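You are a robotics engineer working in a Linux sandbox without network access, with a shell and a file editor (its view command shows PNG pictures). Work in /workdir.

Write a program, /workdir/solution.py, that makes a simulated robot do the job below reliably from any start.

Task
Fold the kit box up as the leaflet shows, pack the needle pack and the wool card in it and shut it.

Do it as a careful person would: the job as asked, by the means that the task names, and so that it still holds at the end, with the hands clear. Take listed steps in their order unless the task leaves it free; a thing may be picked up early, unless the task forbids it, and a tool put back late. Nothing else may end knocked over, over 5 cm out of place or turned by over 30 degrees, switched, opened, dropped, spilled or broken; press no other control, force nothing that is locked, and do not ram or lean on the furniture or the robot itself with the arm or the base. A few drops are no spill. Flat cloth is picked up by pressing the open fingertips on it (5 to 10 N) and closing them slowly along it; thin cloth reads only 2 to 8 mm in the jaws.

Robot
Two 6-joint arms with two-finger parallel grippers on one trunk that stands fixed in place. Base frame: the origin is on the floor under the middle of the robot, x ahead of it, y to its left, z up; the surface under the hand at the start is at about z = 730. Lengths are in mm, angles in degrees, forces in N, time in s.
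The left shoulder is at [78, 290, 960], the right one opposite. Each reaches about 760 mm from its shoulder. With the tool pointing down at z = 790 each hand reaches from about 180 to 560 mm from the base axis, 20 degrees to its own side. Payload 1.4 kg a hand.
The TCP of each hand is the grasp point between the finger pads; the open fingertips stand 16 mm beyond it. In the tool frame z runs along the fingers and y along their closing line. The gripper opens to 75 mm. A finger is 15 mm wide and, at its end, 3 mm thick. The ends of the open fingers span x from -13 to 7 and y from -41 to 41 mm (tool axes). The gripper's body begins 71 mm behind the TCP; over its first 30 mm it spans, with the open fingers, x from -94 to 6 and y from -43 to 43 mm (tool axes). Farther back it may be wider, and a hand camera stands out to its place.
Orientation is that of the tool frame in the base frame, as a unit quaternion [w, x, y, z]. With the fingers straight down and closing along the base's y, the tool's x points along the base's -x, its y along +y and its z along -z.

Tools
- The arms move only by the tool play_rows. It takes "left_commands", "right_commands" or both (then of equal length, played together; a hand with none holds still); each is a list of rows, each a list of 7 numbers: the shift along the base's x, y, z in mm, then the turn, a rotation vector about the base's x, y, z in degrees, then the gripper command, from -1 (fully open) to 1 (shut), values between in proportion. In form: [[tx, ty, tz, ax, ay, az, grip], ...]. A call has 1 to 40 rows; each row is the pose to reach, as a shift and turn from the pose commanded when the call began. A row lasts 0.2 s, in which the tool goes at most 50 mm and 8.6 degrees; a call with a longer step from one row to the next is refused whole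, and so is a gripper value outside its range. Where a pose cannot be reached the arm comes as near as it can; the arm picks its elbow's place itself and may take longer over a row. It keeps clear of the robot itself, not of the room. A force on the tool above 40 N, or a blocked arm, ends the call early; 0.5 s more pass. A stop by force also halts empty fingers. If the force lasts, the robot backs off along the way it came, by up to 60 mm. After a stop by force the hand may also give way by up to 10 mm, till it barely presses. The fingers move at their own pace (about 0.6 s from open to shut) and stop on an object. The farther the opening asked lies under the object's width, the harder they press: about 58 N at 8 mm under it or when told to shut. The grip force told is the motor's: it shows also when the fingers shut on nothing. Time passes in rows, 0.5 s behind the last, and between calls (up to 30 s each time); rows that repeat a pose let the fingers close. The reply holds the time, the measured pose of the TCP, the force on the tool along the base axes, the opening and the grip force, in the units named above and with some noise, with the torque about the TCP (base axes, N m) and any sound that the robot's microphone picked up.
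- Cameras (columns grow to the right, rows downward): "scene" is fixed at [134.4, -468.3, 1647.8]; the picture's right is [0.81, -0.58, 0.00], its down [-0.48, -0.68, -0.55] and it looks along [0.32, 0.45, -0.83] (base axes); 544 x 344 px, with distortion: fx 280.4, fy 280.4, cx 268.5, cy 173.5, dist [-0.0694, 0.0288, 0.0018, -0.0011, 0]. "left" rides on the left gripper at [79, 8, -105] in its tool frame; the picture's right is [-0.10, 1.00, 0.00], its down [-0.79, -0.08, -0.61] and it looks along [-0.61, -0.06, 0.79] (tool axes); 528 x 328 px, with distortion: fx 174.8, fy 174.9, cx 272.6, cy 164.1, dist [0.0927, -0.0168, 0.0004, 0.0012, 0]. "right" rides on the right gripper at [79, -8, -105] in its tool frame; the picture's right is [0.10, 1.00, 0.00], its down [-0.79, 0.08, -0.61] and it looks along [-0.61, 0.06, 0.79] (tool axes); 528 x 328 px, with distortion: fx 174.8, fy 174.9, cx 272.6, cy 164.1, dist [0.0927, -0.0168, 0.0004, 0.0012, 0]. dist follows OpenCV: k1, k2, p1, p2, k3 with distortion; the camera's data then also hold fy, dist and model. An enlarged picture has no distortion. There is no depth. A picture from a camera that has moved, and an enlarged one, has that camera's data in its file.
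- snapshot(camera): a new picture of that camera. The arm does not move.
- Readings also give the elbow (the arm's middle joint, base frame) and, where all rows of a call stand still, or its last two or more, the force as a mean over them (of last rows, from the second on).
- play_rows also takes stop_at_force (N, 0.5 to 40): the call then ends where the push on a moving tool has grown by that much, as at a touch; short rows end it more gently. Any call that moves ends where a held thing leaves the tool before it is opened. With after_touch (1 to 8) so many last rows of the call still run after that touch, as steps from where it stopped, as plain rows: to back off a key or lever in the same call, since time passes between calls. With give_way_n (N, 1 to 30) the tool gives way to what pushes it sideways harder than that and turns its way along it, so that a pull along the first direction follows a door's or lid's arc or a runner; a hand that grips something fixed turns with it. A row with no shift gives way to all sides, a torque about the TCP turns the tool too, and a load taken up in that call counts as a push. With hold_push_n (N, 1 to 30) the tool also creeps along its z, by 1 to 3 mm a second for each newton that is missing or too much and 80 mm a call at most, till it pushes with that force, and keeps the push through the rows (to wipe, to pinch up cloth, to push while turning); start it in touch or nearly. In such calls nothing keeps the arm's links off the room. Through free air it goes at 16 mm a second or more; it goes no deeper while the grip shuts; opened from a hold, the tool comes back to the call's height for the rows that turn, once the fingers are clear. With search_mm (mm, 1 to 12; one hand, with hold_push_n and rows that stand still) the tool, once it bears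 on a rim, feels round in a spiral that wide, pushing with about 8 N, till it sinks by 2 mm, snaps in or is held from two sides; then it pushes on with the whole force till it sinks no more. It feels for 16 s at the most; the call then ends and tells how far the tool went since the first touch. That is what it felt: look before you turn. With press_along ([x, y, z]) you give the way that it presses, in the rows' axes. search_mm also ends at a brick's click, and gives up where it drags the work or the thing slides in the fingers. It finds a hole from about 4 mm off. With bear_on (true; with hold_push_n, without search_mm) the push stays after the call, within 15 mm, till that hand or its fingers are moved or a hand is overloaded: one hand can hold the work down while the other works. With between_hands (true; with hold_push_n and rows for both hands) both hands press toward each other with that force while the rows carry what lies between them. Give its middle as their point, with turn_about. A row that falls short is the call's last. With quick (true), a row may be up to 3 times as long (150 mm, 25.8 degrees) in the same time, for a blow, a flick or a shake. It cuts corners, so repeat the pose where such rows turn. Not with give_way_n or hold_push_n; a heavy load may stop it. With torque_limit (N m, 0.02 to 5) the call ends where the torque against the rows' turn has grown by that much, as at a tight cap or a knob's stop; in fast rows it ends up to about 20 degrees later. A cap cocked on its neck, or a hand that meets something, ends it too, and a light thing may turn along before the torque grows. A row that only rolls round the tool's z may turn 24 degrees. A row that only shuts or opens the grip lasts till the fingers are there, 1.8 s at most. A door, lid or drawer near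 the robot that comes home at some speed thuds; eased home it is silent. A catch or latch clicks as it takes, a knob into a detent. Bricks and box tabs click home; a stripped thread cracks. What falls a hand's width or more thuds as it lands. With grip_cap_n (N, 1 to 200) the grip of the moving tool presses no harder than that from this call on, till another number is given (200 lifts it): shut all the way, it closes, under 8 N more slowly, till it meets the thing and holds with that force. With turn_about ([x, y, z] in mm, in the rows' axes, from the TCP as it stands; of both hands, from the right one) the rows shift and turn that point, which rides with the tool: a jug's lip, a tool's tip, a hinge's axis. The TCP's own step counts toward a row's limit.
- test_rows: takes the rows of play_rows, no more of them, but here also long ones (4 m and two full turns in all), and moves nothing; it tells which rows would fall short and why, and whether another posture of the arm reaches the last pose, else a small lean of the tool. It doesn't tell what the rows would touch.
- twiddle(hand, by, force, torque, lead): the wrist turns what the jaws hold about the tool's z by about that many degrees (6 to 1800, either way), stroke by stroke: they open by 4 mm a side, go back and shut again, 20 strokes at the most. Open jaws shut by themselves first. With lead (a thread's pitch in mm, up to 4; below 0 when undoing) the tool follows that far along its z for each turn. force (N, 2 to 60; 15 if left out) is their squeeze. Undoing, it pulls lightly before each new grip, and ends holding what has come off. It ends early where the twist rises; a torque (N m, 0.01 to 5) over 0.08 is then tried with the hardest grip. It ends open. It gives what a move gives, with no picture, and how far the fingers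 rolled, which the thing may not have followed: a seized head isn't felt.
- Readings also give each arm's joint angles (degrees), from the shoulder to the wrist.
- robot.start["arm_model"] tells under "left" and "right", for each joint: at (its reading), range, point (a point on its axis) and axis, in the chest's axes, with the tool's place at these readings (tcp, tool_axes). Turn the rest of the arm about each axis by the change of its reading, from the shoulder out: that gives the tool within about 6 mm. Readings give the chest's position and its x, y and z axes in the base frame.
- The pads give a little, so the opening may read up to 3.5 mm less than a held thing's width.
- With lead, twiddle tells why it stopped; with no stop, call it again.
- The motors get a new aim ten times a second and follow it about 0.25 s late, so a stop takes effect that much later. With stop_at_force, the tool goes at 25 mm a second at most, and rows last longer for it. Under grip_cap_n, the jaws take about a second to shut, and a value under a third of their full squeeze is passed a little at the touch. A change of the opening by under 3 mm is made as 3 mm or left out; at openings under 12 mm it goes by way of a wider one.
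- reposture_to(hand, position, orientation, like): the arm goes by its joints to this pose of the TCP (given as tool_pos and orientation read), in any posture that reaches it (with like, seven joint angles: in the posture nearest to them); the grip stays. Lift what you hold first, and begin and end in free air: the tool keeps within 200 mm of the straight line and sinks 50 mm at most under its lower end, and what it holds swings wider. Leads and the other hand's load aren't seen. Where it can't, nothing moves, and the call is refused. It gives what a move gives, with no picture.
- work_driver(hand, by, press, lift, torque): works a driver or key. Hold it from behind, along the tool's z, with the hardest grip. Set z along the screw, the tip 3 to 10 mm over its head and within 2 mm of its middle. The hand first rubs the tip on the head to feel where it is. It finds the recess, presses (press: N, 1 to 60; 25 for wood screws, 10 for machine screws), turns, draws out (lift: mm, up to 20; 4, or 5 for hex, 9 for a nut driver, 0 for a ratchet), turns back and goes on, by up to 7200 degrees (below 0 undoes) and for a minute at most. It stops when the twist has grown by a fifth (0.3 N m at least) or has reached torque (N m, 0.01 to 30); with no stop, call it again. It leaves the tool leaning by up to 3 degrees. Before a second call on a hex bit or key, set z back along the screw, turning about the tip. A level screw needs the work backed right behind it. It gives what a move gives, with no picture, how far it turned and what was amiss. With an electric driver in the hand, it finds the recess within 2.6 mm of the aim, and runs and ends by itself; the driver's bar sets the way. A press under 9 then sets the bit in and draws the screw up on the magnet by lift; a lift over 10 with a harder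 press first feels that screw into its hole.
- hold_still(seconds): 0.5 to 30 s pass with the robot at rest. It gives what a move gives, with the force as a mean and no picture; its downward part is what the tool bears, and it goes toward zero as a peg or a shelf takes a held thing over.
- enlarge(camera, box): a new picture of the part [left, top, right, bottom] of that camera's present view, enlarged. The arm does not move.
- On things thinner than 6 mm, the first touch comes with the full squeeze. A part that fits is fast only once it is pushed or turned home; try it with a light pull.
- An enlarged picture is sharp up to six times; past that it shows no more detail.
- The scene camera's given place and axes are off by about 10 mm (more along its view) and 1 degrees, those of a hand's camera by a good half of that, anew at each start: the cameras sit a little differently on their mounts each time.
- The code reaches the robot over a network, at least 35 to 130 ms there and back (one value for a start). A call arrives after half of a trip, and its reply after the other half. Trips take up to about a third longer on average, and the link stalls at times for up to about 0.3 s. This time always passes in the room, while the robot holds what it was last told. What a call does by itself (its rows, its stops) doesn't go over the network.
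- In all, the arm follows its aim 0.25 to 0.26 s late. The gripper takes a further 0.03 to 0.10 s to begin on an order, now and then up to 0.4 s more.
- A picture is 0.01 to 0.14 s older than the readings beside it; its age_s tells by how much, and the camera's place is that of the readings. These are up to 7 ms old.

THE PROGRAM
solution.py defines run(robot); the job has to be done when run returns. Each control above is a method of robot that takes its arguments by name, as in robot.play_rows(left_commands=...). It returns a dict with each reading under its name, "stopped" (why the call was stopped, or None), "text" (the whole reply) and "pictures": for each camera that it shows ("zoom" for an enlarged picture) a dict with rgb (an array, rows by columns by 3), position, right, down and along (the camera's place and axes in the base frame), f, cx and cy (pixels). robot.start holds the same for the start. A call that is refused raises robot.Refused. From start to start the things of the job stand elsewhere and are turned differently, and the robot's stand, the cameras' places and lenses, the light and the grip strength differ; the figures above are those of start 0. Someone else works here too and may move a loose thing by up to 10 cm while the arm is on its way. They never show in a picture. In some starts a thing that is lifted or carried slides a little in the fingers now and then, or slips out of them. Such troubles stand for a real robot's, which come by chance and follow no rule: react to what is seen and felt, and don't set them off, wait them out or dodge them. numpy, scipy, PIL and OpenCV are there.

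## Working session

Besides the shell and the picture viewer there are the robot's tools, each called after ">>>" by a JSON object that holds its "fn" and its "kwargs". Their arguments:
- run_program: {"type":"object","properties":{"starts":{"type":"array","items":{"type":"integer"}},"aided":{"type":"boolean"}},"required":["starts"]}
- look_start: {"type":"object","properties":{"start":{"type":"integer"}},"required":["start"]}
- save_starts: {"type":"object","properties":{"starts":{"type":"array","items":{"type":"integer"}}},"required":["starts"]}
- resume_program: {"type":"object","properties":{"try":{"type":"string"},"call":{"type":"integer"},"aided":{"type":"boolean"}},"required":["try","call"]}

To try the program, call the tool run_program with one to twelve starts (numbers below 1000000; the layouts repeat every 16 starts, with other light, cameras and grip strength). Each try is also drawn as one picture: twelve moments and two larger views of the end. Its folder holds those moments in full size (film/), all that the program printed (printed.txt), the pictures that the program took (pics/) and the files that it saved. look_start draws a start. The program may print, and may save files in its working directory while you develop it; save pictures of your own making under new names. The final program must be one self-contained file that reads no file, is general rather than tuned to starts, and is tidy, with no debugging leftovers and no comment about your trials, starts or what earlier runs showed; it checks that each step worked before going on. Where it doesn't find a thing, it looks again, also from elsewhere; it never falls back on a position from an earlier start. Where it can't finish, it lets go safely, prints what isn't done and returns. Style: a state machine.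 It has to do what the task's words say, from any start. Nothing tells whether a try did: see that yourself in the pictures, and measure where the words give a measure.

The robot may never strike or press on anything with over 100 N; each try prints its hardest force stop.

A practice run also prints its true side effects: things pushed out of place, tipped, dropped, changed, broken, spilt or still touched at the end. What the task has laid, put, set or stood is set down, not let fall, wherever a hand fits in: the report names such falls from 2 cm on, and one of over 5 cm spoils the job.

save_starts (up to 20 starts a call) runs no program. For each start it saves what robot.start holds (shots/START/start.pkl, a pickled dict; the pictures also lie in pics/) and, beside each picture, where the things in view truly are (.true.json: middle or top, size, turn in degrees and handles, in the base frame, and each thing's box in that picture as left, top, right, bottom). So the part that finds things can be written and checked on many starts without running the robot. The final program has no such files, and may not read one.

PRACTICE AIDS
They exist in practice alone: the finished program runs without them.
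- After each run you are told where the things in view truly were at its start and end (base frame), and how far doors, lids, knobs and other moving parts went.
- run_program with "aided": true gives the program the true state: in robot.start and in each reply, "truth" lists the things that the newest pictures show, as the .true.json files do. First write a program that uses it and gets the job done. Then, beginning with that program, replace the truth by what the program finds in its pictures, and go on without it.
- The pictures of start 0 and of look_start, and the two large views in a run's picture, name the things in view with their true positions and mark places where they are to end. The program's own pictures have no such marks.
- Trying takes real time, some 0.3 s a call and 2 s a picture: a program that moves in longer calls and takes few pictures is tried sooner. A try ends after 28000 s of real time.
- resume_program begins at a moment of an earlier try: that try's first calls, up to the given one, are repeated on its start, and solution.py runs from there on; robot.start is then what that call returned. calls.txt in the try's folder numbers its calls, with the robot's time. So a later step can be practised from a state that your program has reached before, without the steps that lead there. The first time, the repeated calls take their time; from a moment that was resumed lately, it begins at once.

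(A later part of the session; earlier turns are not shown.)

```bash
cd /workdir; cat src/c_box.py src/d_see.py | head -c 29500
```

```text
# ---------------------------------------------------------------- the box

CARD = 3.0


def mirrored(outline):
    return [(-u, v) for u, v in outline[::-1]]


_SIDE = [(86.5, -73.4), (137.5, -73.4), (137.5, 73.4), (86.5, 73.4)]
_FRONT_EAR = [(89.8, -132.3), (126, -132.3), (135.7, -113), (135.7, -73.4), (89.8, -73.4)]
_BACK_EAR = [(90, 73.4), (136, 73.4), (136, 111.3), (125.7, 131), (90, 131)]
_WING = [(82, 133.5), (83.3, 133.5), (91.3, 135.4), (99.5, 141), (107.6, 150.4), (116.6, 163.8), (125.3, 180.3),
         (125.6, 246.6), (82, 263.4)]
_INNER = [(30, -182), (32, -184.9), (63.5, -184.9), (65, -182), (80.5, -182), (83.8, -134.5)]

# name: parent, a point on the crease, the way out from the crease, outline; all on the flat blank,
# with u across it and v toward the lid
PANELS = {
    "floor": (None, (0, 76.5), (0, 1), [(-86.5, -76.5), (86.5, -76.5), (86.5, 76.5), (-86.5, 76.5)]),
    "left side": ("floor", (-86.5, 0), (-1, 0), mirrored(_SIDE)),
    "right side": ("floor", (86.5, 0), (1, 0), _SIDE),
    "left front ear": ("left side", (-113, -73.4), (0, -1), mirrored(_FRONT_EAR)),
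    "right front ear": ("right side", (113, -73.4), (0, -1), _FRONT_EAR),
    "left back ear": ("left side", (-113, 73.4), (0, 1), mirrored(_BACK_EAR)),
    "right back ear": ("right side", (113, 73.4), (0, 1), _BACK_EAR),
    "front wall": ("floor", (0, -76.5), (0, -1), [(-88.2, -127.5), (88.2, -127.5), (88.2, -76.5), (-88.2, -76.5)]),
    "wall top": ("front wall", (0, -127.5), (0, -1),
                 [(-84.2, -134.5), (84.2, -134.5), (84.2, -127.5), (-84.2, -127.5)]),
    "inner wall": ("wall top", (0, -134.5), (0, -1), _INNER + mirrored(_INNER)),
    "back wall": ("floor", (0, 76.5), (0, 1), [(-86.5, 76.5), (86.5, 76.5), (86.5, 127.5), (-86.5, 127.5)]),
    "lid": ("back wall", (0, 127.5), (0, 1), [(-83.3, 127.5), (83.3, 127.5), (83.3, 270.5), (-83.3, 270.5)]),
    "left lid wing": ("lid", (-82, 213), (-1, 0), mirrored(_WING)),
    "right lid wing": ("lid", (82, 213), (1, 0), _WING),
    "lid flap": ("lid", (0, 270.5), (0, 1), [(-77.4, 270.5), (77.4, 270.5), (66, 312.5), (-66, 312.5)]),
}
CREASES = list(PANELS)[1:]
FRONT = ["front wall", "wall top", "inner wall"]
LOCKED = {"front wall": 90, "wall top": 84, "inner wall": 96}
TRAY = {**LOCKED, "left side": 89, "right side": 89, "left front ear": 90, "right front ear": 90}
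SHUT = {"back wall": 88, "lid": 93, "lid flap": 86}
GAPING = {"back wall": 45, "lid": 40, "lid flap": 74}


def _rim():
    """Points round every panel: panel number, place, and the outward normal, on the flat blank."""
    rows = []
    for index, (_, _, _, outline) in enumerate(PANELS.values()):
        corners = vec(*outline)
        sense = np.sign(cv2.contourArea(corners.astype("f4"), True))
        for a, b in zip(corners, np.roll(corners, -1, 0)):
            count, (du, dv) = int(np.linalg.norm(b - a) / 5) + 1, unit(b - a) * sense
            rows += [(index, *(a + (b - a) * i / count), 0, dv * (i > 0), -du * (i > 0), 0) for i in range(count)]
    rows = vec(*rows)
    return rows[:, 0].astype(int), rows[:, 1:4], rows[:, 4:]


def _faces():
    """Points across every panel: panel number and place on the flat blank."""
    rows = vec(*[(index, u, v, 0) for index, (_, _, _, outline) in enumerate(PANELS.values())
                 for u in range(-132, 133, 12) for v in range(-180, 313, 12)
                 if cv2.pointPolygonTest(np.float32(outline), (u, v), False) > 0])
    return rows[:, 0].astype(int), rows[:, 1:]


RIM_PANEL, RIM, RIM_NORMAL = _rim()
FACE_PANEL, FACE = _faces()


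def springback(peak):
    """The angle at which a crease comes to rest after it was bent to a peak."""
    return max(0.0, 0.62 * (peak - 12))


class Crease:
    """A crease in space: a point on it, the way its flap would lie unfolded, and its parent's inner normal."""

    def __init__(self, point, out, up, length, angle):
        self.point, self.out, self.up, self.length, self.angle = point, out, up, length, angle

    def radial(self, angle):
        return self.out * cosd(angle) + self.up * sind(angle)

    def normal(self, angle):
        return self.up * cosd(angle) - self.out * sind(angle)

    def at(self, angle, radius):
        return self.point + radius * self.radial(angle)

    def face(self, angle, radius):
        """A point on the outer face of the flap."""
        return self.at(angle, radius) - CARD / 2 * self.normal(angle)


class Box:
    """Where the blank lies and how far each crease is folded.

    Among the angles, "tipped" runs from 0, with the floor on the table, to 1, with the back wall and the lid on it.
    """

    def __init__(self, x, y, yaw, angles=None):
        self.x, self.y, self.yaw = x, y, yaw
        self.angles = dict(angles or dict.fromkeys([*CREASES, "tipped"], 0.0))

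    def but(self, angles):
        return Box(self.x, self.y, self.yaw, {**self.angles, **angles})

    @property
    def back(self):
        return heading(self.yaw + 90)

    @property
    def away(self):
        return heading(self.yaw) * np.sign(cosd(self.yaw))

    def pair(self, part):
        """The names of the two panels of a kind, the one farther from the robot first."""
        return [f"{side} {part}" for side in (("right", "left") if cosd(self.yaw) > 0 else ("left", "right"))]

    def toward(self, goal, share):
        return Box(self.x + (goal.x - self.x) * share, self.y + (goal.y - self.y) * share,
                   self.yaw + wrapped(goal.yaw - self.yaw) * share,
                   {name: angle + (goal.angles[name] - angle) * share for name, angle in self.angles.items()})

    def place(self, away, back, up=0.0):
        """A point counted from the floor's middle: away from the robot, toward the lid, and up from the table."""
        return vec(self.x, self.y, TABLE + up) + away * self.away + back * self.back

    @cached_property
    def frames(self):
        """For each panel the turn and shift that take flat blank points (u, v, 0) into the base frame."""
        frames = {None: (turn(Z * self.yaw), vec(self.x, self.y, TABLE + CARD / 2))}
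        angles = {**self.angles, "floor": -self.angles["tipped"] * self.angles["back wall"]}
        for name, (parent, point, (du, dv), _) in PANELS.items():
            R, t = frames[parent]
            fold, pivot = turn(vec(dv, -du, 0) * angles[name]), vec(*point, 0)
            frames[name] = R @ fold, t + R @ (pivot - fold @ pivot)
        return {name: frames[name] for name in PANELS}

    def placed(self, panels, points):
        R, t = (np.array(part)[panels] for part in zip(*self.frames.values()))
        return np.einsum("nij,nj->ni", R, points) + t

    @cached_property
    def rim(self):
        """The rim points in space, their outward normals, and the normals of their panels."""
        points = self.placed(RIM_PANEL, RIM)
        return points, self.placed(RIM_PANEL, RIM + RIM_NORMAL) - points, self.placed(RIM_PANEL, RIM + Z) - points

    @cached_property
    def cloud(self):
        """Points all over the card."""
        return np.vstack([self.rim[0], self.placed(FACE_PANEL, FACE)])

    @cached_property
    def airspace(self):
        """The points that a hand must pass over: a box that lies on its lid may rock back at a touch."""
        return np.vstack([self.cloud, self.but({"tipped": 0}).cloud]) if self.angles["tipped"] else self.cloud

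    @cached_property
    def standing(self):
        """The points of the card that stand above the table."""
        return self.cloud[self.cloud[:, 2] > TABLE + 12]

    def middle(self, name):
        return self.rim[0][RIM_PANEL == list(PANELS).index(name)].mean(0)

    def crease(self, name, shift=(0, 0, 0)):
        parent, point, out, outline = PANELS[name]
        R, t = self.frames[parent]
        length = 47.5 if name == "inner wall" else max((vec(*corner) - point) @ out for corner in outline)
        return Crease(t + R @ vec(*point, 0) + shift, R @ vec(*out, 0), R[:, 2], length, self.angles[name])

    def flap(self, name, shift=(0, 0, 0)):
        """A level crease, with its flap's angle counted from the table."""
        crease, out = self.crease(name, shift), turn(Z * self.yaw) @ vec(*PANELS[name][2], 0)
        radial = crease.radial(crease.angle)
        slope = (np.degrees(np.arctan2(radial[2], radial @ out)) + 30) % 360 - 30
        return Crease(crease.point, out, Z, crease.length, slope)


# ---------------------------------------------------------------- seeing

FINGER = vec((7, 0, 17), (-7, 0, 17), (7, 4, 17), (-7, 4, 17), (-58, 0, -28), (-58, 14, -28), (7, 28, -48),
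             (-62, 28, -48), (7, 0, -72), (-95, 0, -72), (-95, 30, -72), (7, 30, -72))
PALM = vec(*product((7, -95), (60, -60), (-66, -100)))
APEXES = vec((5.5, -39.6, 15.5), (5.5, 39.6, 15.5))
CAMERA_DOUBT = (1.0, 0.25)   # mm and degrees, once the arms are calibrated
EDGE_NOISE = 3.0             # variance of an edge point, in pixels squared

# length, width and height of each thing, and the length of its coloured part
THINGS = {"wool card": (110, 51, 18, 86), "needle pack": (135, 36, 20, 135)}
Patch = namedtuple("Patch", "place heading area cut whole")


def behind(balls, origin, rays):
    """Which rays from a point meet one of these balls."""
    centres = balls[:, :3] - origin
    along = np.maximum(rays / np.linalg.norm(rays, axis=-1, keepdims=True) @ centres.T, 0)
    return ((centres ** 2).sum(1) - along ** 2 < balls[:, 3] ** 2).any(-1)


class View:
    """A picture of a hand camera, freed of distortion, with the arm's reading at that moment."""

    def __init__(self, arm, picture, other_arm, table_edge=-np.inf):
        self.arm, self.q, self.play = arm, arm.q, arm.play
        p, R = arm.reading
        self.mount = (R.T @ (picture["position"] - p),
                      R.T @ np.column_stack([picture[axis] for axis in ("right", "down", "along")]))
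        self.f, self.centre = picture["f"], vec(picture["cx"], picture["cy"])
        given, plain = (vec((self.f, 0, self.centre[0]), (0, fy, self.centre[1]), (0, 0, 1))
                        for fy in (picture.get("fy", self.f), self.f))
        source = cv2.GaussianBlur(picture["rgb"].astype("f4"), (0, 0), 0.6)
        maps = cv2.initUndistortRectifyMap(given, vec(*picture.get("dist", np.zeros(5))), None, plain,
                                           source.shape[1::-1], cv2.CV_32FC1)
        rgb = cv2.remap(source, *maps, cv2.INTER_LINEAR, borderValue=(np.nan,) * 3)
        hidden = np.isnan(rgb[..., 0]).astype("u1")
        finger = FINGER + (0, arm.width / 2, 0)
        for part in (finger, finger * (1, -1, 1), PALM):
            cv2.fillConvexPoly(hidden, cv2.convexHull(self.pixels(part, self.mounted(arm.errors)).astype("i4")), 1)
        self.free = cv2.dilate(hidden, np.ones((7, 7)), borderValue=1) == 0
        camera = self.camera()
        pixels = np.dstack(np.indices(hidden.shape)[::-1])
        self.open = self.free & ~behind(other_arm, camera[0], self.rays(pixels, camera))
        self.rgb = np.nan_to_num(rgb) + 3
        self.sort_colours(self.open & (self.on_plane(pixels, TABLE, camera)[..., 0] > table_edge))

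    def sort_colours(self, inland):
        """Balance the colours on the white table, and mark what is table, card, wool and needle pack.

        Card counts only over the table, since a wooden floor has the same colour.
        """
        light = self.rgb.mean(2)
        grey = inland & (np.ptp(self.rgb, axis=2) < 0.3 * light) & (light > 0.5 * np.percentile(light, 95))
        white = np.full(3, 200.0)
        if grey.sum() > 500:
            warmth = (self.rgb[..., 0] - self.rgb[..., 2]) / (3 * light)
            white = np.median(self.rgb[grey & (warmth < np.percentile(warmth[grey], 12) + 0.04)], axis=0)
        red, green, blue = np.moveaxis(self.rgb / white, 2, 0)
        self.light = (red + green + blue) / 3
        self.tint = (red - blue) / (3 * self.light)
        self.table = self.open & (self.light > 0.45) & (abs(self.tint) < 0.055)
        self.card = inland & (self.light > 0.2) & (self.tint > 0.08) & (1 - blue / green > 0.8 * (1 - green / red))
        self.things = {"wool card": self.open & (red > 0.2) & (green < 0.42 * red) & (blue > green),
                       "needle pack": self.open & (green > 0.2) & (self.tint < -0.06) & (green > 1.14 * red)}

    def imagined(self, aim):
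        """This view as it would be framed from another pose."""
        view = copy.copy(self)
        view.q, view.play = self.arm.joints(aim)[0], 0
        return view

    def mounted(self, errors):
        return self.mount[0] + errors[12:15], turn(errors[15:]) @ self.mount[1]

    def camera(self, errors=None):
        """The camera's place and axes in the base frame."""
        errors = self.arm.errors if errors is None else errors
        (p, R), (place, axes) = self.arm.true_pose(self.q, self.play, errors), self.mounted(errors)
        return p + R @ place, R @ axes

    def pixels(self, points, camera):
        local = (points - camera[0]) @ camera[1]
        return local[..., :2] / np.maximum(local[..., 2:], 3) * self.f + self.centre

    def rays(self, pixels, camera):
        return (pixels - self.centre) / self.f @ camera[1][:, :2].T + camera[1][:, 2]

    def on_plane(self, pixels, height, camera):
        rays = self.rays(pixels, camera)
        return camera[0] + rays * (height - camera[0][2]) / np.minimum(rays[..., 2:], -0.05)

    @staticmethod
    def sample(image, pixels, order=0):
        return map_coordinates(image, [pixels[..., 1], pixels[..., 0]], order=order)

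    def drawn(self, box, camera, scale=1):
        """Where the box would show in this picture."""
        points, _, normals = box.rim
        image = np.zeros([scale * n for n in self.open.shape], "u1")
        for face in (-CARD / 2, CARD / 2):
            corners = (((self.pixels(points + face * normals, camera) + 0.5) * scale - 0.5) * 8).astype("i4")
            for outline in np.split(corners, np.flatnonzero(np.diff(RIM_PANEL)) + 1):
                cv2.fillPoly(image, [outline], 1, shift=3)
        return image.view(bool)

    def mismatch(self, box, camera):
        drawn = self.drawn(box, camera)
        return np.count_nonzero(drawn & self.table) - np.count_nonzero(drawn & self.card)

    def outline(self, box, camera):
        """The rim points that would show against the table: their numbers, places, pixels and normals."""
        points, outward, normals = box.rim
        along = np.cross(normals, outward)
        across = np.cross(along, points - camera[0])
        across *= np.sign((across * outward).sum(1))[:, None]
        points = points + CARD / 2 * np.sign((across * normals).sum(1))[:, None] * normals
        at = self.pixels(points, camera)
        normal = (self.pixels(points + along, camera) - at)[:, ::-1] * (1, -1)
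        normal *= np.sign((normal * (self.pixels(points + 1e-2 * across, camera) - at)).sum(1))[:, None]
        normal /= np.linalg.norm(normal, axis=1)[:, None] + 1e-9
        drawn, seen = self.drawn(box, camera, 3), outward.any(1) & ((points - camera[0]) @ camera[1][:, 2] > 20)
        for step in (1, 2.5, 4):
            seen &= ~self.sample(drawn, (at + step * normal + 0.5) * 3 - 0.5)
        for step in (-3, 3):
            seen &= self.sample(self.free, at + step * normal)
        return np.flatnonzero(seen), points[seen], at[seen], normal[seen]

    def edges(self, at, normal, reach):
        """How far along its normal the card's edge lies from each pixel (nan if none), and which can be judged."""
        steps = np.arange(-reach - 1.5, reach + 1.6, 0.5)
        line = at[:, None] + steps[:, None] * normal[:, None]
        tint, light = self.sample(self.tint, line, 1), self.sample(self.light * self.open, line, 1)
        drop = (tint[:, :-4] - tint[:, 4:]) * (light[:, 4:] > 0.33) * (light[:, :-4] > 0.12)
        best = drop[:, 1:-1].argmax(1) + 1
        before, peak, after = (drop[np.arange(len(best)), best + i] for i in (-1, 0, 1))
        offset = steps[best + 2] + 0.25 * (before - after) / np.minimum(before - 2 * peak + after, -1e-6)
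        offset[(peak < 0.025) | (abs(offset) > reach + 0.5)] = np.nan
        return offset, self.sample(self.table | self.card, at + 3.5 * normal) & self.sample(self.open, at - 3 * normal)

    def slopes(self, points, at, normal, camera, rates):
        """How outline pixels move along their normals with the box's unknowns, and with the camera's pose."""
        rays = points - camera[0]
        gradient = np.column_stack([self.f * normal, ((self.centre - at) * normal).sum(1)]) @ camera[1].T
        gradient /= (rays @ camera[1][:, 2])[:, None]
        return np.einsum("knj,nj->nk", rates, gradient), -np.hstack([gradient, np.radians(np.cross(rays, gradient))])

    def find(self, name, level=TABLE):
        """The patches of a thing's colour that lie on the table or on the card."""
        _, width, height, length = THINGS[name]
        camera, patches = self.camera(), []
        mask = cv2.morphologyEx(self.things[name].astype("u1"), cv2.MORPH_CLOSE, np.ones((5, 5)))
        for contour in cv2.findContours(mask, cv2.RETR_EXTERNAL, cv2.CHAIN_APPROX_SIMPLE)[0]:
            hull = cv2.convexHull(contour)
            if cv2.contourArea(hull) < 40:
                continue
            blob = cv2.fillConvexPoly(np.zeros_like(mask), hull, 1)
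            ring, surround = (cv2.dilate(blob, np.ones((size, size))) > blob for size in (9, 27))
            foot, top = (cv2.convexHull(self.on_plane(hull[:, 0], z, camera)[:, :2].astype("f4"))
                         for z in (level, level + height))
            area, shape = cv2.intersectConvexConvex(foot, top)
            if 300 < area < 1.6 * length * width and np.mean((self.table | self.card)[surround]) > 0.3:
                middle, size, angle = cv2.minAreaRect(shape)
                cut = self.open[ring].mean() < 0.97
                whole = not cut and abs(max(size) - length) < 16 and height - 6 < min(size) < width + 12
                patches.append(Patch(vec(*middle, level), angle + 90 * (size[1] > size[0]), area, cut, whole))
        return [patch for patch in patches if patch.place[0] < 800 and abs(patch.place[1]) < 750]

    def shift_of(self, name, patch):
        """How far the part of a thing that shows lies from where a patch has it."""
        _, width, height, length = THINGS[name]
        cells = vec(*product(range(-110, 111, 4), range(-60, 61, 4), [height]))
        pixels = self.pixels(patch.place + cells @ turn(Z * patch.heading).T, self.camera())
        expected = self.sample(self.open, pixels) & np.all(2 * abs(cells[:, :2]) < (length, width), axis=1)
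        found = self.sample(self.things[name], pixels)
        if found.sum() <= 0.4 * expected.sum() or not expected.any():
            return np.inf
        return np.linalg.norm(np.subtract(*[np.percentile(cells[part], (2, 98), axis=0).mean(0)
                                            for part in (found, expected)]))


class Fit:
    """The box laid into views. Unknowns: the box's place, crease angles, and a shift and turn of each camera."""

    def __init__(self, views, box, creases=(), place=(10, 10, 4), camera=CAMERA_DOUBT):
        self.views, self.prior, self.names = views, box, list(creases)
        self.cameras = [view.camera() for view in views]
        self.size = 3 + len(self.names)
        self.spread = vec(*place, *[creases[name] for name in self.names], *np.repeat(camera * len(views), 3))
        self.values = np.zeros(len(self.spread))
        self.covariance = np.diag(self.spread[:self.size] ** 2)
        self.share, self.count = 0.0, 0

    def model(self, values):
        old = self.prior
        angles = {name: old.angles[name] + value for name, value in zip(self.names, values[3:])}
        return (Box(*(vec(old.x, old.y, old.yaw) + values[:3]), {**old.angles, **angles}),
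                [(place + change[:3], turn(change[3:]) @ axes)
                 for (place, axes), change in zip(self.cameras, values[self.size:].reshape(-1, 6))])

    @property
    def box(self):
        return self.model(self.values)[0]

    def rates(self):
        """How the rim points move with each unknown of the box."""
        steps = 0.01 * np.eye(len(self.values))[:self.size]
        return (vec(*[self.model(self.values + step)[0].rim[0] for step in steps]) - self.box.rim[0]) / 0.01

    def cost(self, values):
        box, cameras = self.model(values)
        return (sum(view.mismatch(box, camera) for view, camera in zip(self.views, cameras))
                + 8 * np.sum((values / self.spread) ** 2))

    def is_sound(self):
        """Whether most of the outline was found, and little bare table shows inside it."""
        box, cameras = self.model(self.values)
        inside = [(view.drawn(box, camera), view) for view, camera in zip(self.views, cameras)]
        table, card = (sum(np.count_nonzero(drawn & getattr(view, kind)) for drawn, view in inside)
                       for kind in ("table", "card"))
        return self.share >= 0.7 and table < 0.25 * card

    def search(self, steps=(1, 0.5, 0.25)):
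        """Match areas: scan each doubtful crease, then creep downhill in steps that are shares of each spread."""
        axes, best = np.diag(self.spread), self.cost(self.values)
        for share in steps:
            for sweep in range(12):
                start = best
                for i in np.flatnonzero(self.spread >= 3):
                    scan = 3 <= i < self.size and self.spread[i] > 10 and share == 1 and sweep < 2
                    trials = [self.values + move * axes[i]
                              for move in (np.linspace(-5, 2.5, 31) if scan else (-share, share))]
                    costs = [self.cost(trial) for trial in trials]
                    if min(costs) < best:
                        best, self.values = min(costs), trials[np.argmin(costs)]
                if best > start - 3:
                    break
        return self

    def refine(self, reaches=(8, 5, 3, 2, 2)):
        """Match edges. Notes the share of the outline that was found, and the doubt that is left."""
        stiffness = np.diag(EDGE_NOISE / self.spread ** 2)
        for reach in reaches:
            (box, cameras), rates, parts = self.model(self.values), self.rates(), []
            for view, camera in zip(self.views, cameras):
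                index, points, at, normal = view.outline(box, camera)
                offset, clear = view.edges(at, normal, reach)
                parts.append([part[clear]
                              for part in (-offset, *view.slopes(points, at, normal, camera, rates[:, index]))])
            misses, by_box, by_camera = zip(*parts)
            miss, slopes = np.concatenate(misses), np.hstack([np.vstack(by_box), block_diag(*by_camera)])
            for _ in range(4):
                weight = np.nan_to_num(1 / (1 + (miss / max(0.6, reach / 4)) ** 2))
                normal = slopes.T @ (slopes * weight[:, None]) + stiffness
                step = -np.linalg.solve(normal, slopes.T @ np.nan_to_num(weight * miss) + stiffness @ self.values)
                self.values += step
                miss = miss + slopes @ step
        self.count = np.count_nonzero(abs(miss) < 1.2)
        self.share = self.count / max(len(miss), 1)
        self.covariance = EDGE_NOISE * np.linalg.inv(normal)[:self.size, :self.size]
        return self

    def foresee(self, views, other_arm, table_edge):
        """For each imagined view: the doubt that it would leave, and how much of the outline it would show."""
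        box, rates, results = self.box, self.rates(), []
        known = block_diag(np.linalg.inv(self.covariance), np.diag(np.repeat(CAMERA_DOUBT, 3) ** -2))
        for view in views:
            camera = view.camera()
            index, points, at, normal = view.outline(box, camera)
            clear = view.on_plane(at + 4 * normal, TABLE, camera)[:, 0] > table_edge
            clear &= ~behind(other_arm, camera[0], points - camera[0])
            slopes = np.hstack(view.slopes(points, at, normal, camera, rates[:, index]))[clear]
            variances = np.diag(np.linalg.inv(known + slopes.T @ slopes / EDGE_NOISE))
            results.append((np.sqrt(variances[:self.size]), clear.sum()))
        return results


CELL = 5.0
GRID = np.dstack([*np.meshgrid(np.arange(100, 900, CELL), np.arange(-700, 700, CELL), indexing="ij"),
                  np.full((160, 280), TABLE)])


def from_above(views, kind):
    """In how many views each cell of the table's plane shows as table, as card, or at all (open)."""
    return sum(view.sample(getattr(view, kind), view.pixels(GRID, view.camera())).astype("f4") for view in views)


def find_blank(views):
    """The place and turn at which the flat blank best covers the card that is seen."""
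    evidence, finds = from_above(views, "card") - from_above(views, "table"), []
    for yaw in range(-180, 180, 6):
        shape = np.zeros((151, 151), "u1")
        for *_, outline in PANELS.values():
            corners = vec(*outline) @ turn(Z * yaw)[:2, :2].T / CELL + 75
            cv2.fillPoly(shape, [corners[:, ::-1].round().astype("i4")], 1)
        weights = 1.6 * shape - 0.6 * cv2.dilate(shape, np.ones((15, 15)))
        score = cv2.filter2D(evidence, -1, weights.astype("f4"), borderType=cv2.BORDER_CONSTANT)
        finds.append((score.max(), *GRID.reshape(-1, 3)[score.argmax(), :2], yaw))
    return Box(*max(finds)[1:])


def find_moved(views, boxes):
    """Of these boxes, shifted and turned by up to a hand's breadth or so, the one that covers the card best."""
    fits = [Fit(views, box, place=(40, 40, 16)).search((1, 0.5, 0.25, 0.12)) for box in boxes]
    return min(fits, key=lambda fit: fit.cost(fit.values)).box


def find_lost(views, box):
    """A partly folded box anywhere on the table."""
    evidence = cv2.blur(from_above(views, "card") - from_above(views, "table"), (31, 31))
    x, y, _ = GRID.reshape(-1, 3)[evidence.argmax()] - box.cloud.mean(0) + box.place(0, 0)
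    return find_moved(views, [box, *[Box(x, y, box.yaw + turned, box.angles) for turned in (-50, 0, 50)]])


def find_table_edge(views, box):
    """The x at which the white table begins. Where that does not show, as far as the flat blank reaches."""
    blank = cv2.convexHull(((box.cloud[:, 1::-1] - GRID[0, 0, 1::-1]) / CELL).astype("i4"))
    bare = (abs(GRID[..., 1]) < 320) & (cv2.fillConvexPoly(np.zeros(GRID.shape[:2], "u1"), blank, 1) == 0)
    white, seen = (np.convolve((from_above(views, kind) * bare).sum(1), np.ones(5), "valid")
                   for kind in ("table", "open"))
    xs = GRID[5:-4, 0, 0]
    step = (white[5:] / (seen[5:] + 50) - (white[:-5] + 50) / (seen[:-5] + 50)) * (xs < box.x - 80)
    return xs[step.argmax()] if step.max() > 0.25 else box.cloud[:, 0].min()


def find_apexes(views):
    """The pixels of the two fingertips, which alone are dark in all views of one camera."""
    still, finds, zoom = np.percentile([view.rgb.max(2) for view in views], 85, axis=0), [], 8
    for u, v in views[0].pixels(APEXES, views[0].mount).astype(int) - 25:
        window = still[v:v + 55, u:u + 51]
        level = 0.45 * np.percentile(window, 5) + 0.55 * np.median(window[:12])
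        dark = cv2.resize(window, None, fx=zoom, fy=zoom, interpolation=cv2.INTER_CUBIC) < level
        _, labels, stats, _ = cv2.connectedComponentsWithStats(dark.astype("u1"))
        rows, columns = np.nonzero(labels == 1 + np.argmax(stats[1:, cv2.CC_STAT_AREA]))
        finds.append((u + (columns[rows < rows.min() + 1.5 * zoom].mean() + 0.5) / zoom - 0.5,
                      v + rows.min() / zoom - 0.5))
    return vec(*finds)


class Calibration:
    """Both arms' errors and the blank's place, from the camera poses that pictures of the flat blank tell."""

    SPREAD = np.tile(np.repeat((2, 2, 8, 1, 6, 0.7), 3), 2)

    def __init__(self, arms, box):
        self.arms, self.box, self.sightings, self.apexes = arms, box, [], {}

    def add(self, view):
        """Note where the camera is on the blank. False if the blank does not show well."""
        fit = Fit([view], self.box, place=(0.01,) * 3, camera=(10, 3)).search().refine()
        if fit.share < 0.85 or fit.count < 110:
            return False
        (place, axes), (R, t) = fit.model(fit.values)[1][0], self.box.frames["floor"]
        self.sightings.append((view, R.T @ (place - t), R.T @ axes))
        return True

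    def misses(self, values):
        errors, (R, t) = dict(zip(HANDS, values[3:].reshape(2, 18))), Box(*values[:3]).frames["floor"]
        parts = []
        for view, on_blank, turned in self.sightings:
            place, axes = view.camera(errors[view.arm.hand])
            parts += [place + 250 * axes[:, 2] - t - R @ (on_blank + 250 * turned[:, 2]),
                      4 * rotvec(axes @ (R @ turned).T)]
        for hand, (view, found) in self.apexes.items():
            parts.append(5 * (view.pixels(APEXES, view.mounted(errors[hand])) - found).ravel())
        return np.concatenate([*parts, values[3:] / self.SPREAD])

    def solve(self):
        """Update the arms and the blank. Gives the miss of each sighting, in mm."""
        start = np.concatenate([(self.box.x, self.box.y, self.box.yaw), *[self.arms[hand].errors for hand in HANDS]])
        result = least_squares(self.misses, start, loss="soft_l1", f_scale=2, x_scale="jac", max_nfev=15)
        self.box = Box(*result.x[:3])
        for hand, errors in zip(HANDS, result.x[3:].reshape(2, 18)):
            self.arms[hand].errors = errors
            self.arms[
```

```bash
cd /workdir; cat src/[a-g]_*.py > solution.py; python3 -m py_compile solution.py; awk 'length>120{print FNR}' solution.py; python3 -m pyflakes solution.py 2>&1 | head; grep -n "open(\|pickle\|truth" solution.py; rm -rf src_v6; cp -r src src_v6; cp solution.py final_run116.py; wc solution.py
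```

```text
python3.13: No module named pyflakes
238:    """One arm: how its readings relate to the truth, and what it was last told."""
  2195  13286 111054 solution.py
```

>>> {"fn": "run_program", "kwargs": {"starts": [148,149,150,151,152,153,154,155,156,157,158,159]}}

```text
start 148: the program ran to its end; ended at 2551 s after 1281 calls; force stops 3, the hardest at 40 N; side effects: none; picture: runs/116_start148/film.png
truly, at the start (base frame, mm): kit box middle [415.0, 18.0, 731.0], turned 20.0 degrees; needle pack middle [502.0, -237.0, 740.0], turned 60.0 degrees; kit box inside top [415.0, 19.0, 733.0], turned 20.0 degrees; wool card middle [431.0, 401.0, 739.0], turned 16.0 degrees; kit box lid middle [346.0, 204.0, 731.0], turned to 0.0 degrees (shut 90.0, open 0.0); kit box left front ear middle [346.0, -118.0, 731.0], turned to -0.0 degrees (shut 90.0, open 0.0); kit box left side middle [310.0, -22.0, 731.0], turned to -0.0 degrees (shut 90.0, open 0.0); kit box back wall middle [379.0, 114.0, 731.0], turned to -0.0 degrees (shut 90.0, open 0.0); kit box left lid wing middle [249.0, 172.0, 731.0], turned to 0.0 degrees (shut 90.0, open 0.0); kit box right lid wing middle [439.0, 243.0, 731.0], turned to 0.0 degrees (shut 90.0, open 0.0); kit box lid flap middle [313.0, 291.0, 731.0], turned to 0.0 degrees (shut 90.0, open 0.0); kit box front wall middle [451.0, -78.0, 731.0], turned to -0.0 degrees (shut 90.0, open 0.0); kit box left back ear middle [275.0, 74.0, 731.0], turned to 0.0 degrees (shut 90.0, open 0.0); kit box right back ear middle [485.0, 152.0, 731.0], turned to 0.0 degrees (shut 90.0, open 0.0); kit box wall top middle [461.0, -105.0, 731.0], turned to -0.0 degrees (shut 90.0, open 0.0); kit box inner wall middle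 [471.0, -132.0, 731.0], turned to -0.0 degrees (shut 90.0, open 0.0)
truly, at the end (base frame, mm): kit box middle [396.0, -44.0, 731.0], turned 5.0 degrees; needle pack middle [386.0, -10.0, 743.0], turned 5.0 degrees; kit box inside top [395.0, -42.0, 733.0], turned 5.0 degrees; wool card middle [402.0, -63.0, 742.0], turned 5.0 degrees; thread reel middle [527.0, -540.0, 751.0], turned -90.0 degrees; kit box left front ear middle [345.0, -122.0, 757.0], turned to 89.6 degrees (shut 90.0, open 0.0); yellow t-shirt middle [416.0, -810.0, 732.0], its own corners (two of the hem, then the upper outer ends) [[233.0, -945.0, 732.0], [234.0, -676.0, 735.0], [503.0, -601.0, 733.0], [503.0, -1019.0, 733.0]], the middle of its top edge [576.0, -810.0, 732.0], 100% lying open; kit box wall top middle [402.0, -117.0, 783.0], turned to 89.2 degrees (shut 90.0, open 0.0); kit box front wall middle [403.0, -120.0, 757.0], turned to 89.4 degrees (shut 90.0, open 0.0); kit box inner wall middle [402.0, -113.0, 757.0], turned to 90.0 degrees (shut 90.0, open 0.0)
truly, parts that move: kit box lid turns from 90 (shut) to 0 (open) degrees: 0 at the start, -0.4 to 94.9 on the way, 94.8 at the end; kit box left front ear turns from 90 (shut) to 0 (open) degrees: -0 at the start, -44 to 157.1 on the way, 89.6 at the end; kit box left side turns from 90 (shut) to 0 (open) degrees: -0 at the start, -0 to 153.5 on the way, 89.7 at the end; kit box back wall turns from 90 (shut) to 0 (open) degrees: -0 at the start, -1.4 to 90.6 on the way, 87.8 at the end; kit box left lid wing turns from 90 (shut) to 0 (open) degrees: 0 at the start, 0 to 150.5 on the way, 88 at the end; kit box right lid wing turns from 90 (shut) to 0 (open) degrees: 0 at the start, 0 to 167.1 on the way, 95.8 at the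 end; kit box lid flap turns from 90 (shut) to 0 (open) degrees: 0 at the start, -10.6 to 130.6 on the way, 85 at the end; kit box front wall turns from 90 (shut) to 0 (open) degrees: -0 at the start, -1.4 to 90.5 on the way, 89.4 at the end
While folding the sides up: the robot stopped a move.
While folding the sides up: the robot stopped a move.
While locking the inner wall: the robot stopped a move.
While folding the wings and the flap of the lid: the robot stopped a move.
While folding the wings and the flap of the lid: the robot stopped a move.
The box is folded, packed and shut.

start 149: the program ran to its end; ended at 2311 s after 1159 calls; force stops 1, the hardest at 40 N; side effects: none; picture: runs/116_start149/film.png
truly, at the start (base frame, mm): kit box middle [406.0, 194.0, 731.0], turned 174.0 degrees; needle pack middle [484.0, -218.0, 740.0], turned 29.0 degrees; kit box inside top [406.0, 193.0, 733.0], turned 174.0 degrees; wool card middle [430.0, 486.0, 739.0], turned 71.0 degrees; kit box right front ear middle [306.0, 308.0, 731.0], turned to -0.0 degrees (shut 90.0, open 0.0); kit box right side middle [295.0, 206.0, 731.0], turned to -0.0 degrees (shut 90.0, open 0.0); kit box front wall middle [417.0, 296.0, 731.0], turned to -0.0 degrees (shut 90.0, open 0.0); thread reel middle [527.0, -440.0, 751.0], turned -90.0 degrees; kit box wall top middle [420.0, 325.0, 731.0], turned to -0.0 degrees (shut 90.0, open 0.0); kit box inner wall middle [423.0, 353.0, 731.0], turned to -0.0 degrees (shut 90.0, open 0.0); kit box right back ear middle [284.0, 105.0, 731.0], turned to 0.0 degrees (shut 90.0, open 0.0); kit box back wall middle [396.0, 93.0, 731.0], turned to -0.0 degrees (shut 90.0, open 0.0); kit box left front ear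 middle [529.0, 285.0, 731.0], turned to -0.0 degrees (shut 90.0, open 0.0); kit box left side middle [518.0, 183.0, 731.0], turned to -0.0 degrees (shut 90.0, open 0.0); kit box left back ear middle [507.0, 81.0, 731.0], turned to 0.0 degrees (shut 90.0, open 0.0); kit box right lid wing middle [284.0, 4.0, 731.0], turned to 0.0 degrees (shut 90.0, open 0.0)
truly, at the end (base frame, mm): kit box middle [393.0, 44.0, 731.0], turned 178.0 degrees; kit box inside top [393.0, 42.0, 733.0], turned 178.0 degrees; thread reel middle [527.0, -440.0, 751.0], turned -90.0 degrees; yellow t-shirt middle [415.0, -710.0, 732.0], its own corners (two of the hem, then the upper outer ends) [[233.0, -845.0, 732.0], [233.0, -576.0, 735.0], [503.0, -501.0, 733.0], [503.0, -919.0, 733.0]], the middle of its top edge [576.0, -710.0, 732.0], 100% lying open; kit box wall top middle [395.0, 117.0, 783.0], turned to 89.5 degrees (shut 90.0, open 0.0); kit box front wall middle [396.0, 121.0, 757.0], turned to 89.4 degrees (shut 90.0, open 0.0); kit box inner wall middle [395.0, 113.0, 757.0], turned to 89.7 degrees (shut 90.0, open 0.0); kit box lid flap middle [395.0, 109.0, 755.0], turned to 85.0 degrees (shut 90.0, open 0.0)
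truly, parts that move: kit box right front ear turns from 90 (shut) to 0 (open) degrees: -0 at the start, -43.3 to 156.3 on the way, 89.6 at the end; kit box right side turns from 90 (shut) to 0 (open) degrees: -0 at the start, -0 to 153.2 on the way, 89.8 at the end; kit box front wall turns from 90 (shut) to 0 (open) degrees: -0 at the start, -2.5 to 90.5 on the way, 89.4 at the end; kit box wall top turns from 90 (shut) to 0 (open) degrees: -0 at the start, -2.5 to 96.8 on the way, 89.5 at the end; kit box inner wall turns from 90 (shut) to 0 (open) degrees: -0 at the start, -0 to 109.8 on the way, 89.7 at the end; kit box right back ear turns from 90 (shut) to 0 (open) degrees: 0 at the start, -43.7 to 161.7 on the way, 90.7 at the end; kit box back wall turns from 90 (shut) to 0 (open) degrees: -0 at the start, -1.8 to 90.6 on the way, 87.8 at the end; kit box left front ear turns from 90 (shut) to 0 (open) degrees: -0 at the start, -37.6 to 157.1 on the way, 89.6 at the end
While folding the sides up: the robot stopped a move.
While folding the wings and the flap of the lid: the robot stopped a move.
The box is folded, packed and shut.

start 150: the program ran to its end; ended at 2202 s after 1108 calls; force stops 0; side effects: none; picture: runs/116_start150/film.png
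truly, at the start (base frame, mm): kit box middle [375.0, 128.0, 731.0], turned -3.0 degrees; needle pack middle [472.0, -206.0, 740.0], turned -117.0 degrees; kit box inside top [375.0, 130.0, 733.0], turned -3.0 degrees; wool card middle [489.0, 497.0, 739.0], turned -166.0 degrees; thread reel middle [527.0, -440.0, 751.0], turned -90.0 degrees; kit box left lid wing middle [283.0, 335.0, 731.0], turned to 0.0 degrees (shut 90.0, open 0.0); kit box lid flap middle [389.0, 420.0, 731.0], turned to 0.0 degrees (shut 90.0, open 0.0); yellow t-shirt middle [416.0, -710.0, 732.0], its own corners (two of the hem, then the upper outer ends) [[233.0, -845.0, 732.0], [234.0, -576.0, 735.0], [503.0, -501.0, 733.0], [503.0, -919.0, 733.0]], the middle of its top edge [576.0, -710.0, 732.0], 100% lying open; kit box lid middle [384.0, 327.0, 731.0], turned to 0.0 degrees (shut 90.0, open 0.0); kit box left back ear middle [268.0, 235.0, 731.0], turned to 0.0 degrees (shut 90.0, open 0.0); kit box back wall middle [380.0, 231.0, 731.0], turned to -0.0 degrees (shut 90.0, open 0.0); kit box right lid wing middle [486.0, 326.0, 731.0], turned to 0.0 degrees (shut 90.0, open 0.0)
truly, at the end (base frame, mm): kit box middle [393.0, -37.0, 731.0], turned 4.0 degrees; needle pack middle [389.0, 5.0, 743.0], turned -177.0 degrees; kit box inside top [392.0, -36.0, 733.0], turned 4.0 degrees; wool card middle [389.0, -50.0, 742.0], turned -176.0 degrees; thread reel middle [527.0, -440.0, 751.0], turned -90.0 degrees; yellow t-shirt middle [416.0, -710.0, 732.0], its own corners (two of the hem, then the upper outer ends) [[233.0, -845.0, 732.0], [234.0, -576.0, 735.0], [503.0, -501.0, 733.0], [503.0, -919.0, 733.0]], the middle of its top edge [576.0, -710.0, 732.0], 100% lying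 open; kit box left front ear middle [340.0, -114.0, 757.0], turned to 89.6 degrees (shut 90.0, open 0.0); kit box wall top middle [397.0, -111.0, 782.0], turned to 91.1 degrees (shut 90.0, open 0.0); kit box front wall middle [398.0, -114.0, 757.0], turned to 89.4 degrees (shut 90.0, open 0.0); kit box inner wall middle [397.0, -107.0, 757.0], turned to 88.1 degrees (shut 90.0, open 0.0)
truly, parts that move: kit box left lid wing turns from 90 (shut) to 0 (open) degrees: 0 at the start, 0 to 166.9 on the way, 96.3 at the end; kit box lid flap turns from 90 (shut) to 0 (open) degrees: 0 at the start, -10.2 to 148.6 on the way, 86.3 at the end; kit box lid turns from 90 (shut) to 0 (open) degrees: 0 at the start, -0.4 to 94.9 on the way, 93.4 at the end; kit box left back ear turns from 90 (shut) to 0 (open) degrees: 0 at the start, -44.3 to 162 on the way, 89.8 at the end; kit box back wall turns from 90 (shut) to 0 (open) degrees: -0 at the start, -2.5 to 90.6 on the way, 87.6 at the end; kit box right lid wing turns from 90 (shut) to 0 (open) degrees: 0 at the start, 0 to 162 on the way, 88.1 at the end; kit box left side turns from 90 (shut) to 0 (open) degrees: -0 at the start, -0 to 153.4 on the way, 89.7 at the end; kit box left front ear turns from 90 (shut) to 0 (open) degrees: -0 at the start, -43.9 to 156.7 on the way, 89.6 at the end
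The box is folded, packed and shut.

start 151: the program ran to its end; ended at 2340 s after 1157 calls; force stops 1, the hardest at 40 N; side effects: none; picture: runs/116_start151/film.png
truly, at the start (base frame, mm): kit box middle [437.0, -26.0, 731.0], turned -3.0 degrees; needle pack middle [560.0, -330.0, 740.0], turned 102.0 degrees; kit box inside top [438.0, -24.0, 733.0], turned -3.0 degrees; wool card middle [488.0, 358.0, 739.0], turned -7.0 degrees; kit box left lid wing middle [347.0, 182.0, 731.0], turned to 0.0 degrees (shut 90.0, open 0.0); kit box left back ear middle [331.0, 82.0, 731.0], turned to 0.0 degrees (shut 90.0, open 0.0); kit box lid middle [449.0, 173.0, 731.0], turned to 0.0 degrees (shut 90.0, open 0.0); kit box back wall middle [443.0, 76.0, 731.0], turned to -0.0 degrees (shut 90.0, open 0.0); kit box left side middle [325.0, -20.0, 731.0], turned to -0.0 degrees (shut 90.0, open 0.0); kit box lid flap middle [454.0, 265.0, 731.0], turned to 0.0 degrees (shut 90.0, open 0.0); kit box right lid wing middle [550.0, 171.0, 731.0], turned to 0.0 degrees (shut 90.0, open 0.0); kit box right back ear middle [555.0, 69.0, 731.0], turned to 0.0 degrees (shut 90.0, open 0.0); kit box left front ear middle [320.0, -122.0, 731.0], turned to -0.0 degrees (shut 90.0, open 0.0); kit box front wall middle [432.0, -128.0, 731.0], turned to -0.0 degrees (shut 90.0, open 0.0); kit box right side middle [549.0, -32.0, 731.0], turned to -0.0 degrees (shut 90.0, open 0.0); kit box wall top middle [430.0, -157.0, 731.0], turned to -0.0 degrees (shut 90.0, open 0.0)
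truly, at the end (base frame, mm): kit box middle [406.0, -43.0, 731.0], turned 2.0 degrees; needle pack middle [403.0, -8.0, 743.0], turned -177.0 degrees; kit box inside top [406.0, -41.0, 733.0], turned 2.0 degrees; wool card middle [409.0, -63.0, 742.0], turned 2.0 degrees; thread reel middle [577.0, -590.0, 751.0], turned -90.0 degrees; kit box wall top middle [409.0, -116.0, 783.0], turned to 89.0 degrees (shut 90.0, open 0.0); kit box front wall middle [409.0, -120.0, 757.0], turned to 89.4 degrees (shut 90.0, open 0.0)
truly, parts that move: kit box left lid wing turns from 90 (shut) to 0 (open) degrees: 0 at the start, 0 to 166.7 on the way, 97.5 at the end; kit box left back ear turns from 90 (shut) to 0 (open) degrees: 0 at the start, -46.4 to 161.7 on the way, 89.6 at the end; kit box lid turns from 90 (shut) to 0 (open) degrees: 0 at the start, -1.2 to 94.9 on the way, 94.8 at the end; kit box back wall turns from 90 (shut) to 0 (open) degrees: -0 at the start, -3.6 to 90.6 on the way, 87.8 at the end; kit box left side turns from 90 (shut) to 0 (open) degrees: -0 at the start, -0 to 154 on the way, 89.7 at the end; kit box lid flap turns from 90 (shut) to 0 (open) degrees: 0 at the start, -11.2 to 155.6 on the way, 84.9 at the end; kit box right lid wing turns from 90 (shut) to 0 (open) degrees: 0 at the start, 0 to 150 on the way, 88 at the end; kit box right back ear turns from 90 (shut) to 0 (open) degrees: 0 at the start, -37.2 to 162.1 on the way, 89.7 at the end
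While folding the sides up: the robot stopped a move.
While folding the wings and the flap of the lid: the robot stopped a move.
The box is folded, packed and shut.

start 152: the program ran to its end; ended at 2310 s after 1191 calls; force stops 0; side effects: none; picture: runs/116_start152/film.png
truly, at the start (base frame, mm): kit box middle [512.0, 70.0, 731.0], turned -173.0 degrees; needle pack middle [659.0, -325.0, 740.0], turned 150.0 degrees; kit box inside top [512.0, 68.0, 733.0], turned -173.0 degrees; wool card middle [578.0, 352.0, 739.0], turned -74.0 degrees; thread reel middle [677.0, -540.0, 751.0], turned -90.0 degrees; kit box lid flap middle [545.0, -220.0, 731.0], turned to 0.0 degrees (shut 90.0, open 0.0); kit box right lid wing middle [434.0, -143.0, 731.0], turned to 0.0 degrees (shut 90.0, open 0.0); yellow t-shirt middle [566.0, -810.0, 732.0], its own corners (two of the hem, then the upper outer ends) [[383.0, -945.0, 732.0], [384.0, -676.0, 735.0], [653.0, -601.0, 733.0], [653.0, -1019.0, 733.0]], the middle of its top edge [726.0, -810.0, 732.0], 100% lying open; kit box inner wall middle [493.0, 228.0, 731.0], turned to -0.0 degrees (shut 90.0, open 0.0)
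truly, at the end (base frame, mm): kit box inside top [451.0, 32.0, 733.0], turned 178.0 degrees
truly, parts that move: kit box lid flap turns from 90 (shut) to 0 (open) degrees: 0 at the start, -8.8 to 135.1 on the way, 84.8 at the end; kit box right lid wing turns from 90 (shut) to 0 (open) degrees: 0 at the start, 0 to 162.6 on the way, 93.9 at the end; kit box inner wall turns from 90 (shut) to 0 (open) degrees: -0 at the start, -0 to 108.2 on the way, 88.5 at the end; kit box right front ear turns from 90 (shut) to 0 (open) degrees: -0 at the start, -53.2 to 157 on the way, 89.6 at the end; kit box right side turns from 90 (shut) to 0 (open) degrees: -0 at the start, -0 to 156.4 on the way, 89.9 at the end; kit box wall top turns from 90 (shut) to 0 (open) degrees: -0 at the start, -1.1 to 97.8 on the way, 90.7 at the end; kit box front wall turns from 90 (shut) to 0 (open) degrees: -0 at the start, -2.8 to 90.6 on the way, 89.4 at the end; kit box right back ear turns from 90 (shut) to 0 (open) degrees: 0 at the start, -53.5 to 161.6 on the way, 89.5 at the end
While folding the sides up: the robot stopped a move.
While folding the wings and the flap of the lid: the robot stopped a move.
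The box is folded, packed and shut.

start 153: the program ran to its end; ended at 2372 s after 1189 calls; force stops 0; side effects: none; picture: runs/116_start153/film.png
truly, at the start (base frame, mm): kit box middle [368.0, 71.0, 731.0], turned 35.0 degrees; needle pack middle [400.0, -234.0, 740.0], turned -7.0 degrees; kit box inside top [367.0, 72.0, 733.0], turned 35.0 degrees; wool card middle [466.0, 472.0, 739.0], turned 154.0 degrees; kit box left side middle [276.0, 6.0, 731.0], turned to -0.0 degrees (shut 90.0, open 0.0); kit box left front ear middle [335.0, -78.0, 731.0], turned to -0.0 degrees (shut 90.0, open 0.0); kit box left back ear middle [217.0, 89.0, 731.0], turned to 0.0 degrees (shut 90.0, open 0.0); kit box front wall middle [427.0, -13.0, 731.0], turned to -0.0 degrees (shut 90.0, open 0.0); kit box wall top middle [443.0, -36.0, 731.0], turned to 0.0 degrees (shut 90.0, open 0.0); kit box inner wall middle [460.0, -60.0, 731.0], turned to 0.0 degrees (shut 90.0, open 0.0); kit box back wall middle [309.0, 154.0, 731.0], turned to 0.0 degrees (shut 90.0, open 0.0); kit box left lid wing middle [168.0, 178.0, 731.0], turned to 0.0 degrees (shut 90.0, open 0.0); kit box right side middle [459.0, 135.0, 731.0], turned to 0.0 degrees (shut 90.0, open 0.0); kit box right front ear middle [518.0, 52.0, 731.0], turned to -0.0 degrees (shut 90.0, open 0.0); kit box lid flap middle [200.0, 309.0, 731.0], turned to 0.0 degrees (shut 90.0, open 0.0); kit box lid middle [253.0, 234.0, 731.0], turned to 0.0 degrees (shut 90.0, open 0.0)
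truly, at the end (base frame, mm): kit box middle [396.0, -38.0, 731.0], turned 3.0 degrees; needle pack middle [393.0, -2.0, 743.0], turned 3.0 degrees; kit box inside top [396.0, -36.0, 733.0], turned 3.0 degrees; wool card middle [398.0, -58.0, 742.0], turned -177.0 degrees; thread reel middle [477.0, -490.0, 751.0], turned -90.0 degrees; yellow t-shirt middle [365.0, -760.0, 732.0], its own corners (two of the hem, then the upper outer ends) [[183.0, -895.0, 732.0], [183.0, -626.0, 735.0], [453.0, -551.0, 733.0], [453.0, -969.0, 733.0]], the middle of its top edge [526.0, -760.0, 732.0], 100% lying open; kit box wall top middle [399.0, -111.0, 783.0], turned to 89.5 degrees (shut 90.0, open 0.0); kit box front wall middle [400.0, -114.0, 757.0], turned to 89.4 degrees (shut 90.0, open 0.0); kit box inner wall middle [399.0, -107.0, 757.0], turned to 89.7 degrees (shut 90.0, open 0.0)
truly, parts that move: kit box left side turns from 90 (shut) to 0 (open) degrees: -0 at the start, -0 to 153.2 on the way, 89.8 at the end; kit box left front ear turns from 90 (shut) to 0 (open) degrees: -0 at the start, -43.5 to 156.6 on the way, 89.6 at the end; kit box left back ear turns from 90 (shut) to 0 (open) degrees: 0 at the start, -43.9 to 161.4 on the way, 89.5 at the end; kit box front wall turns from 90 (shut) to 0 (open) degrees: -0 at the start, -3.5 to 90.6 on the way, 89.4 at the end; kit box wall top turns from 90 (shut) to 0 (open) degrees: 0 at the start, -1.9 to 97.5 on the way, 89.5 at the end; kit box inner wall turns from 90 (shut) to 0 (open) degrees: 0 at the start, 0 to 108.5 on the way, 89.7 at the end; kit box back wall turns from 90 (shut) to 0 (open) degrees: 0 at the start, -2.1 to 90.6 on the way, 87.7 at the end; kit box left lid wing turns from 90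 (shut) to 0 (open) degrees: 0 at the start, 0 to 167 on the way, 96.9 at the end
While folding the sides up: the robot stopped a move.
While folding the wings and the flap of the lid: the robot stopped a move.
While folding the wings and the flap of the lid: the robot stopped a move.
The box is folded, packed and shut.

start 154: the program ran to its end; ended at 2410 s after 1189 calls; force stops 2, the hardest at 40 N; side effects: none; picture: runs/116_start154/film.png
truly, at the start (base frame, mm): kit box middle [463.0, -15.0, 731.0], turned -11.0 degrees; needle pack middle [587.0, -294.0, 740.0], turned -75.0 degrees; kit box inside top [463.0, -14.0, 733.0], turned -11.0 degrees; wool card middle [600.0, 351.0, 739.0], turned -35.0 degrees; kit box left lid wing middle [404.0, 203.0, 731.0], turned to 0.0 degrees (shut 90.0, open 0.0); kit box lid flap middle [521.0, 271.0, 731.0], turned to 0.0 degrees (shut 90.0, open 0.0); kit box inner wall middle [431.0, -172.0, 731.0], turned to -0.0 degrees (shut 90.0, open 0.0); kit box lid middle [502.0, 180.0, 731.0], turned to 0.0 degrees (shut 90.0, open 0.0); kit box left back ear middle [373.0, 107.0, 731.0], turned to 0.0 degrees (shut 90.0, open 0.0)
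truly, at the end (base frame, mm): kit box middle [409.0, -35.0, 731.0], turned 2.0 degrees; needle pack middle [407.0, -1.0, 743.0], turned 1.0 degrees; kit box inside top [409.0, -34.0, 733.0], turned 2.0 degrees; wool card middle [411.0, -55.0, 742.0], turned 3.0 degrees; kit box wall top middle [412.0, -109.0, 782.0], turned to 92.1 degrees (shut 90.0, open 0.0)
truly, parts that move: kit box left lid wing turns from 90 (shut) to 0 (open) degrees: 0 at the start, 0 to 162 on the way, 92.9 at the end; kit box lid flap turns from 90 (shut) to 0 (open) degrees: 0 at the start, -10.1 to 122 on the way, 85 at the end; kit box inner wall turns from 90 (shut) to 0 (open) degrees: -0 at the start, -0 to 111.3 on the way, 87.1 at the end; kit box lid turns from 90 (shut) to 0 (open) degrees: 0 at the start, -0.5 to 94.9 on the way, 94.7 at the end; kit box left back ear turns from 90 (shut) to 0 (open) degrees: 0 at the start, -49.4 to 162.2 on the way, 89.5 at the end; kit box left side turns from 90 (shut) to 0 (open) degrees: -0 at the start, -0 to 155.1 on the way, 89.7 at the end; kit box back wall turns from 90 (shut) to 0 (open) degrees: -0 at the start, -2.6 to 90.6 on the way, 87.7 at the end; kit box left front ear turns from 90 (shut) to 0 (open) degrees: -0 at the start, -49 to 156.4 on the way, 89.6 at the end
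While folding the sides up: the robot stopped a move.
While folding the sides up: the robot stopped a move.
While folding the wings and the flap of the lid: the robot stopped a move.
While folding the wings and the flap of the lid: the robot stopped a move.
The box is folded, packed and shut.

start 155: the program ran to its end; ended at 2566 s after 1262 calls; force stops 2, the hardest at 40 N; side effects: none; picture: runs/116_start155/film.png
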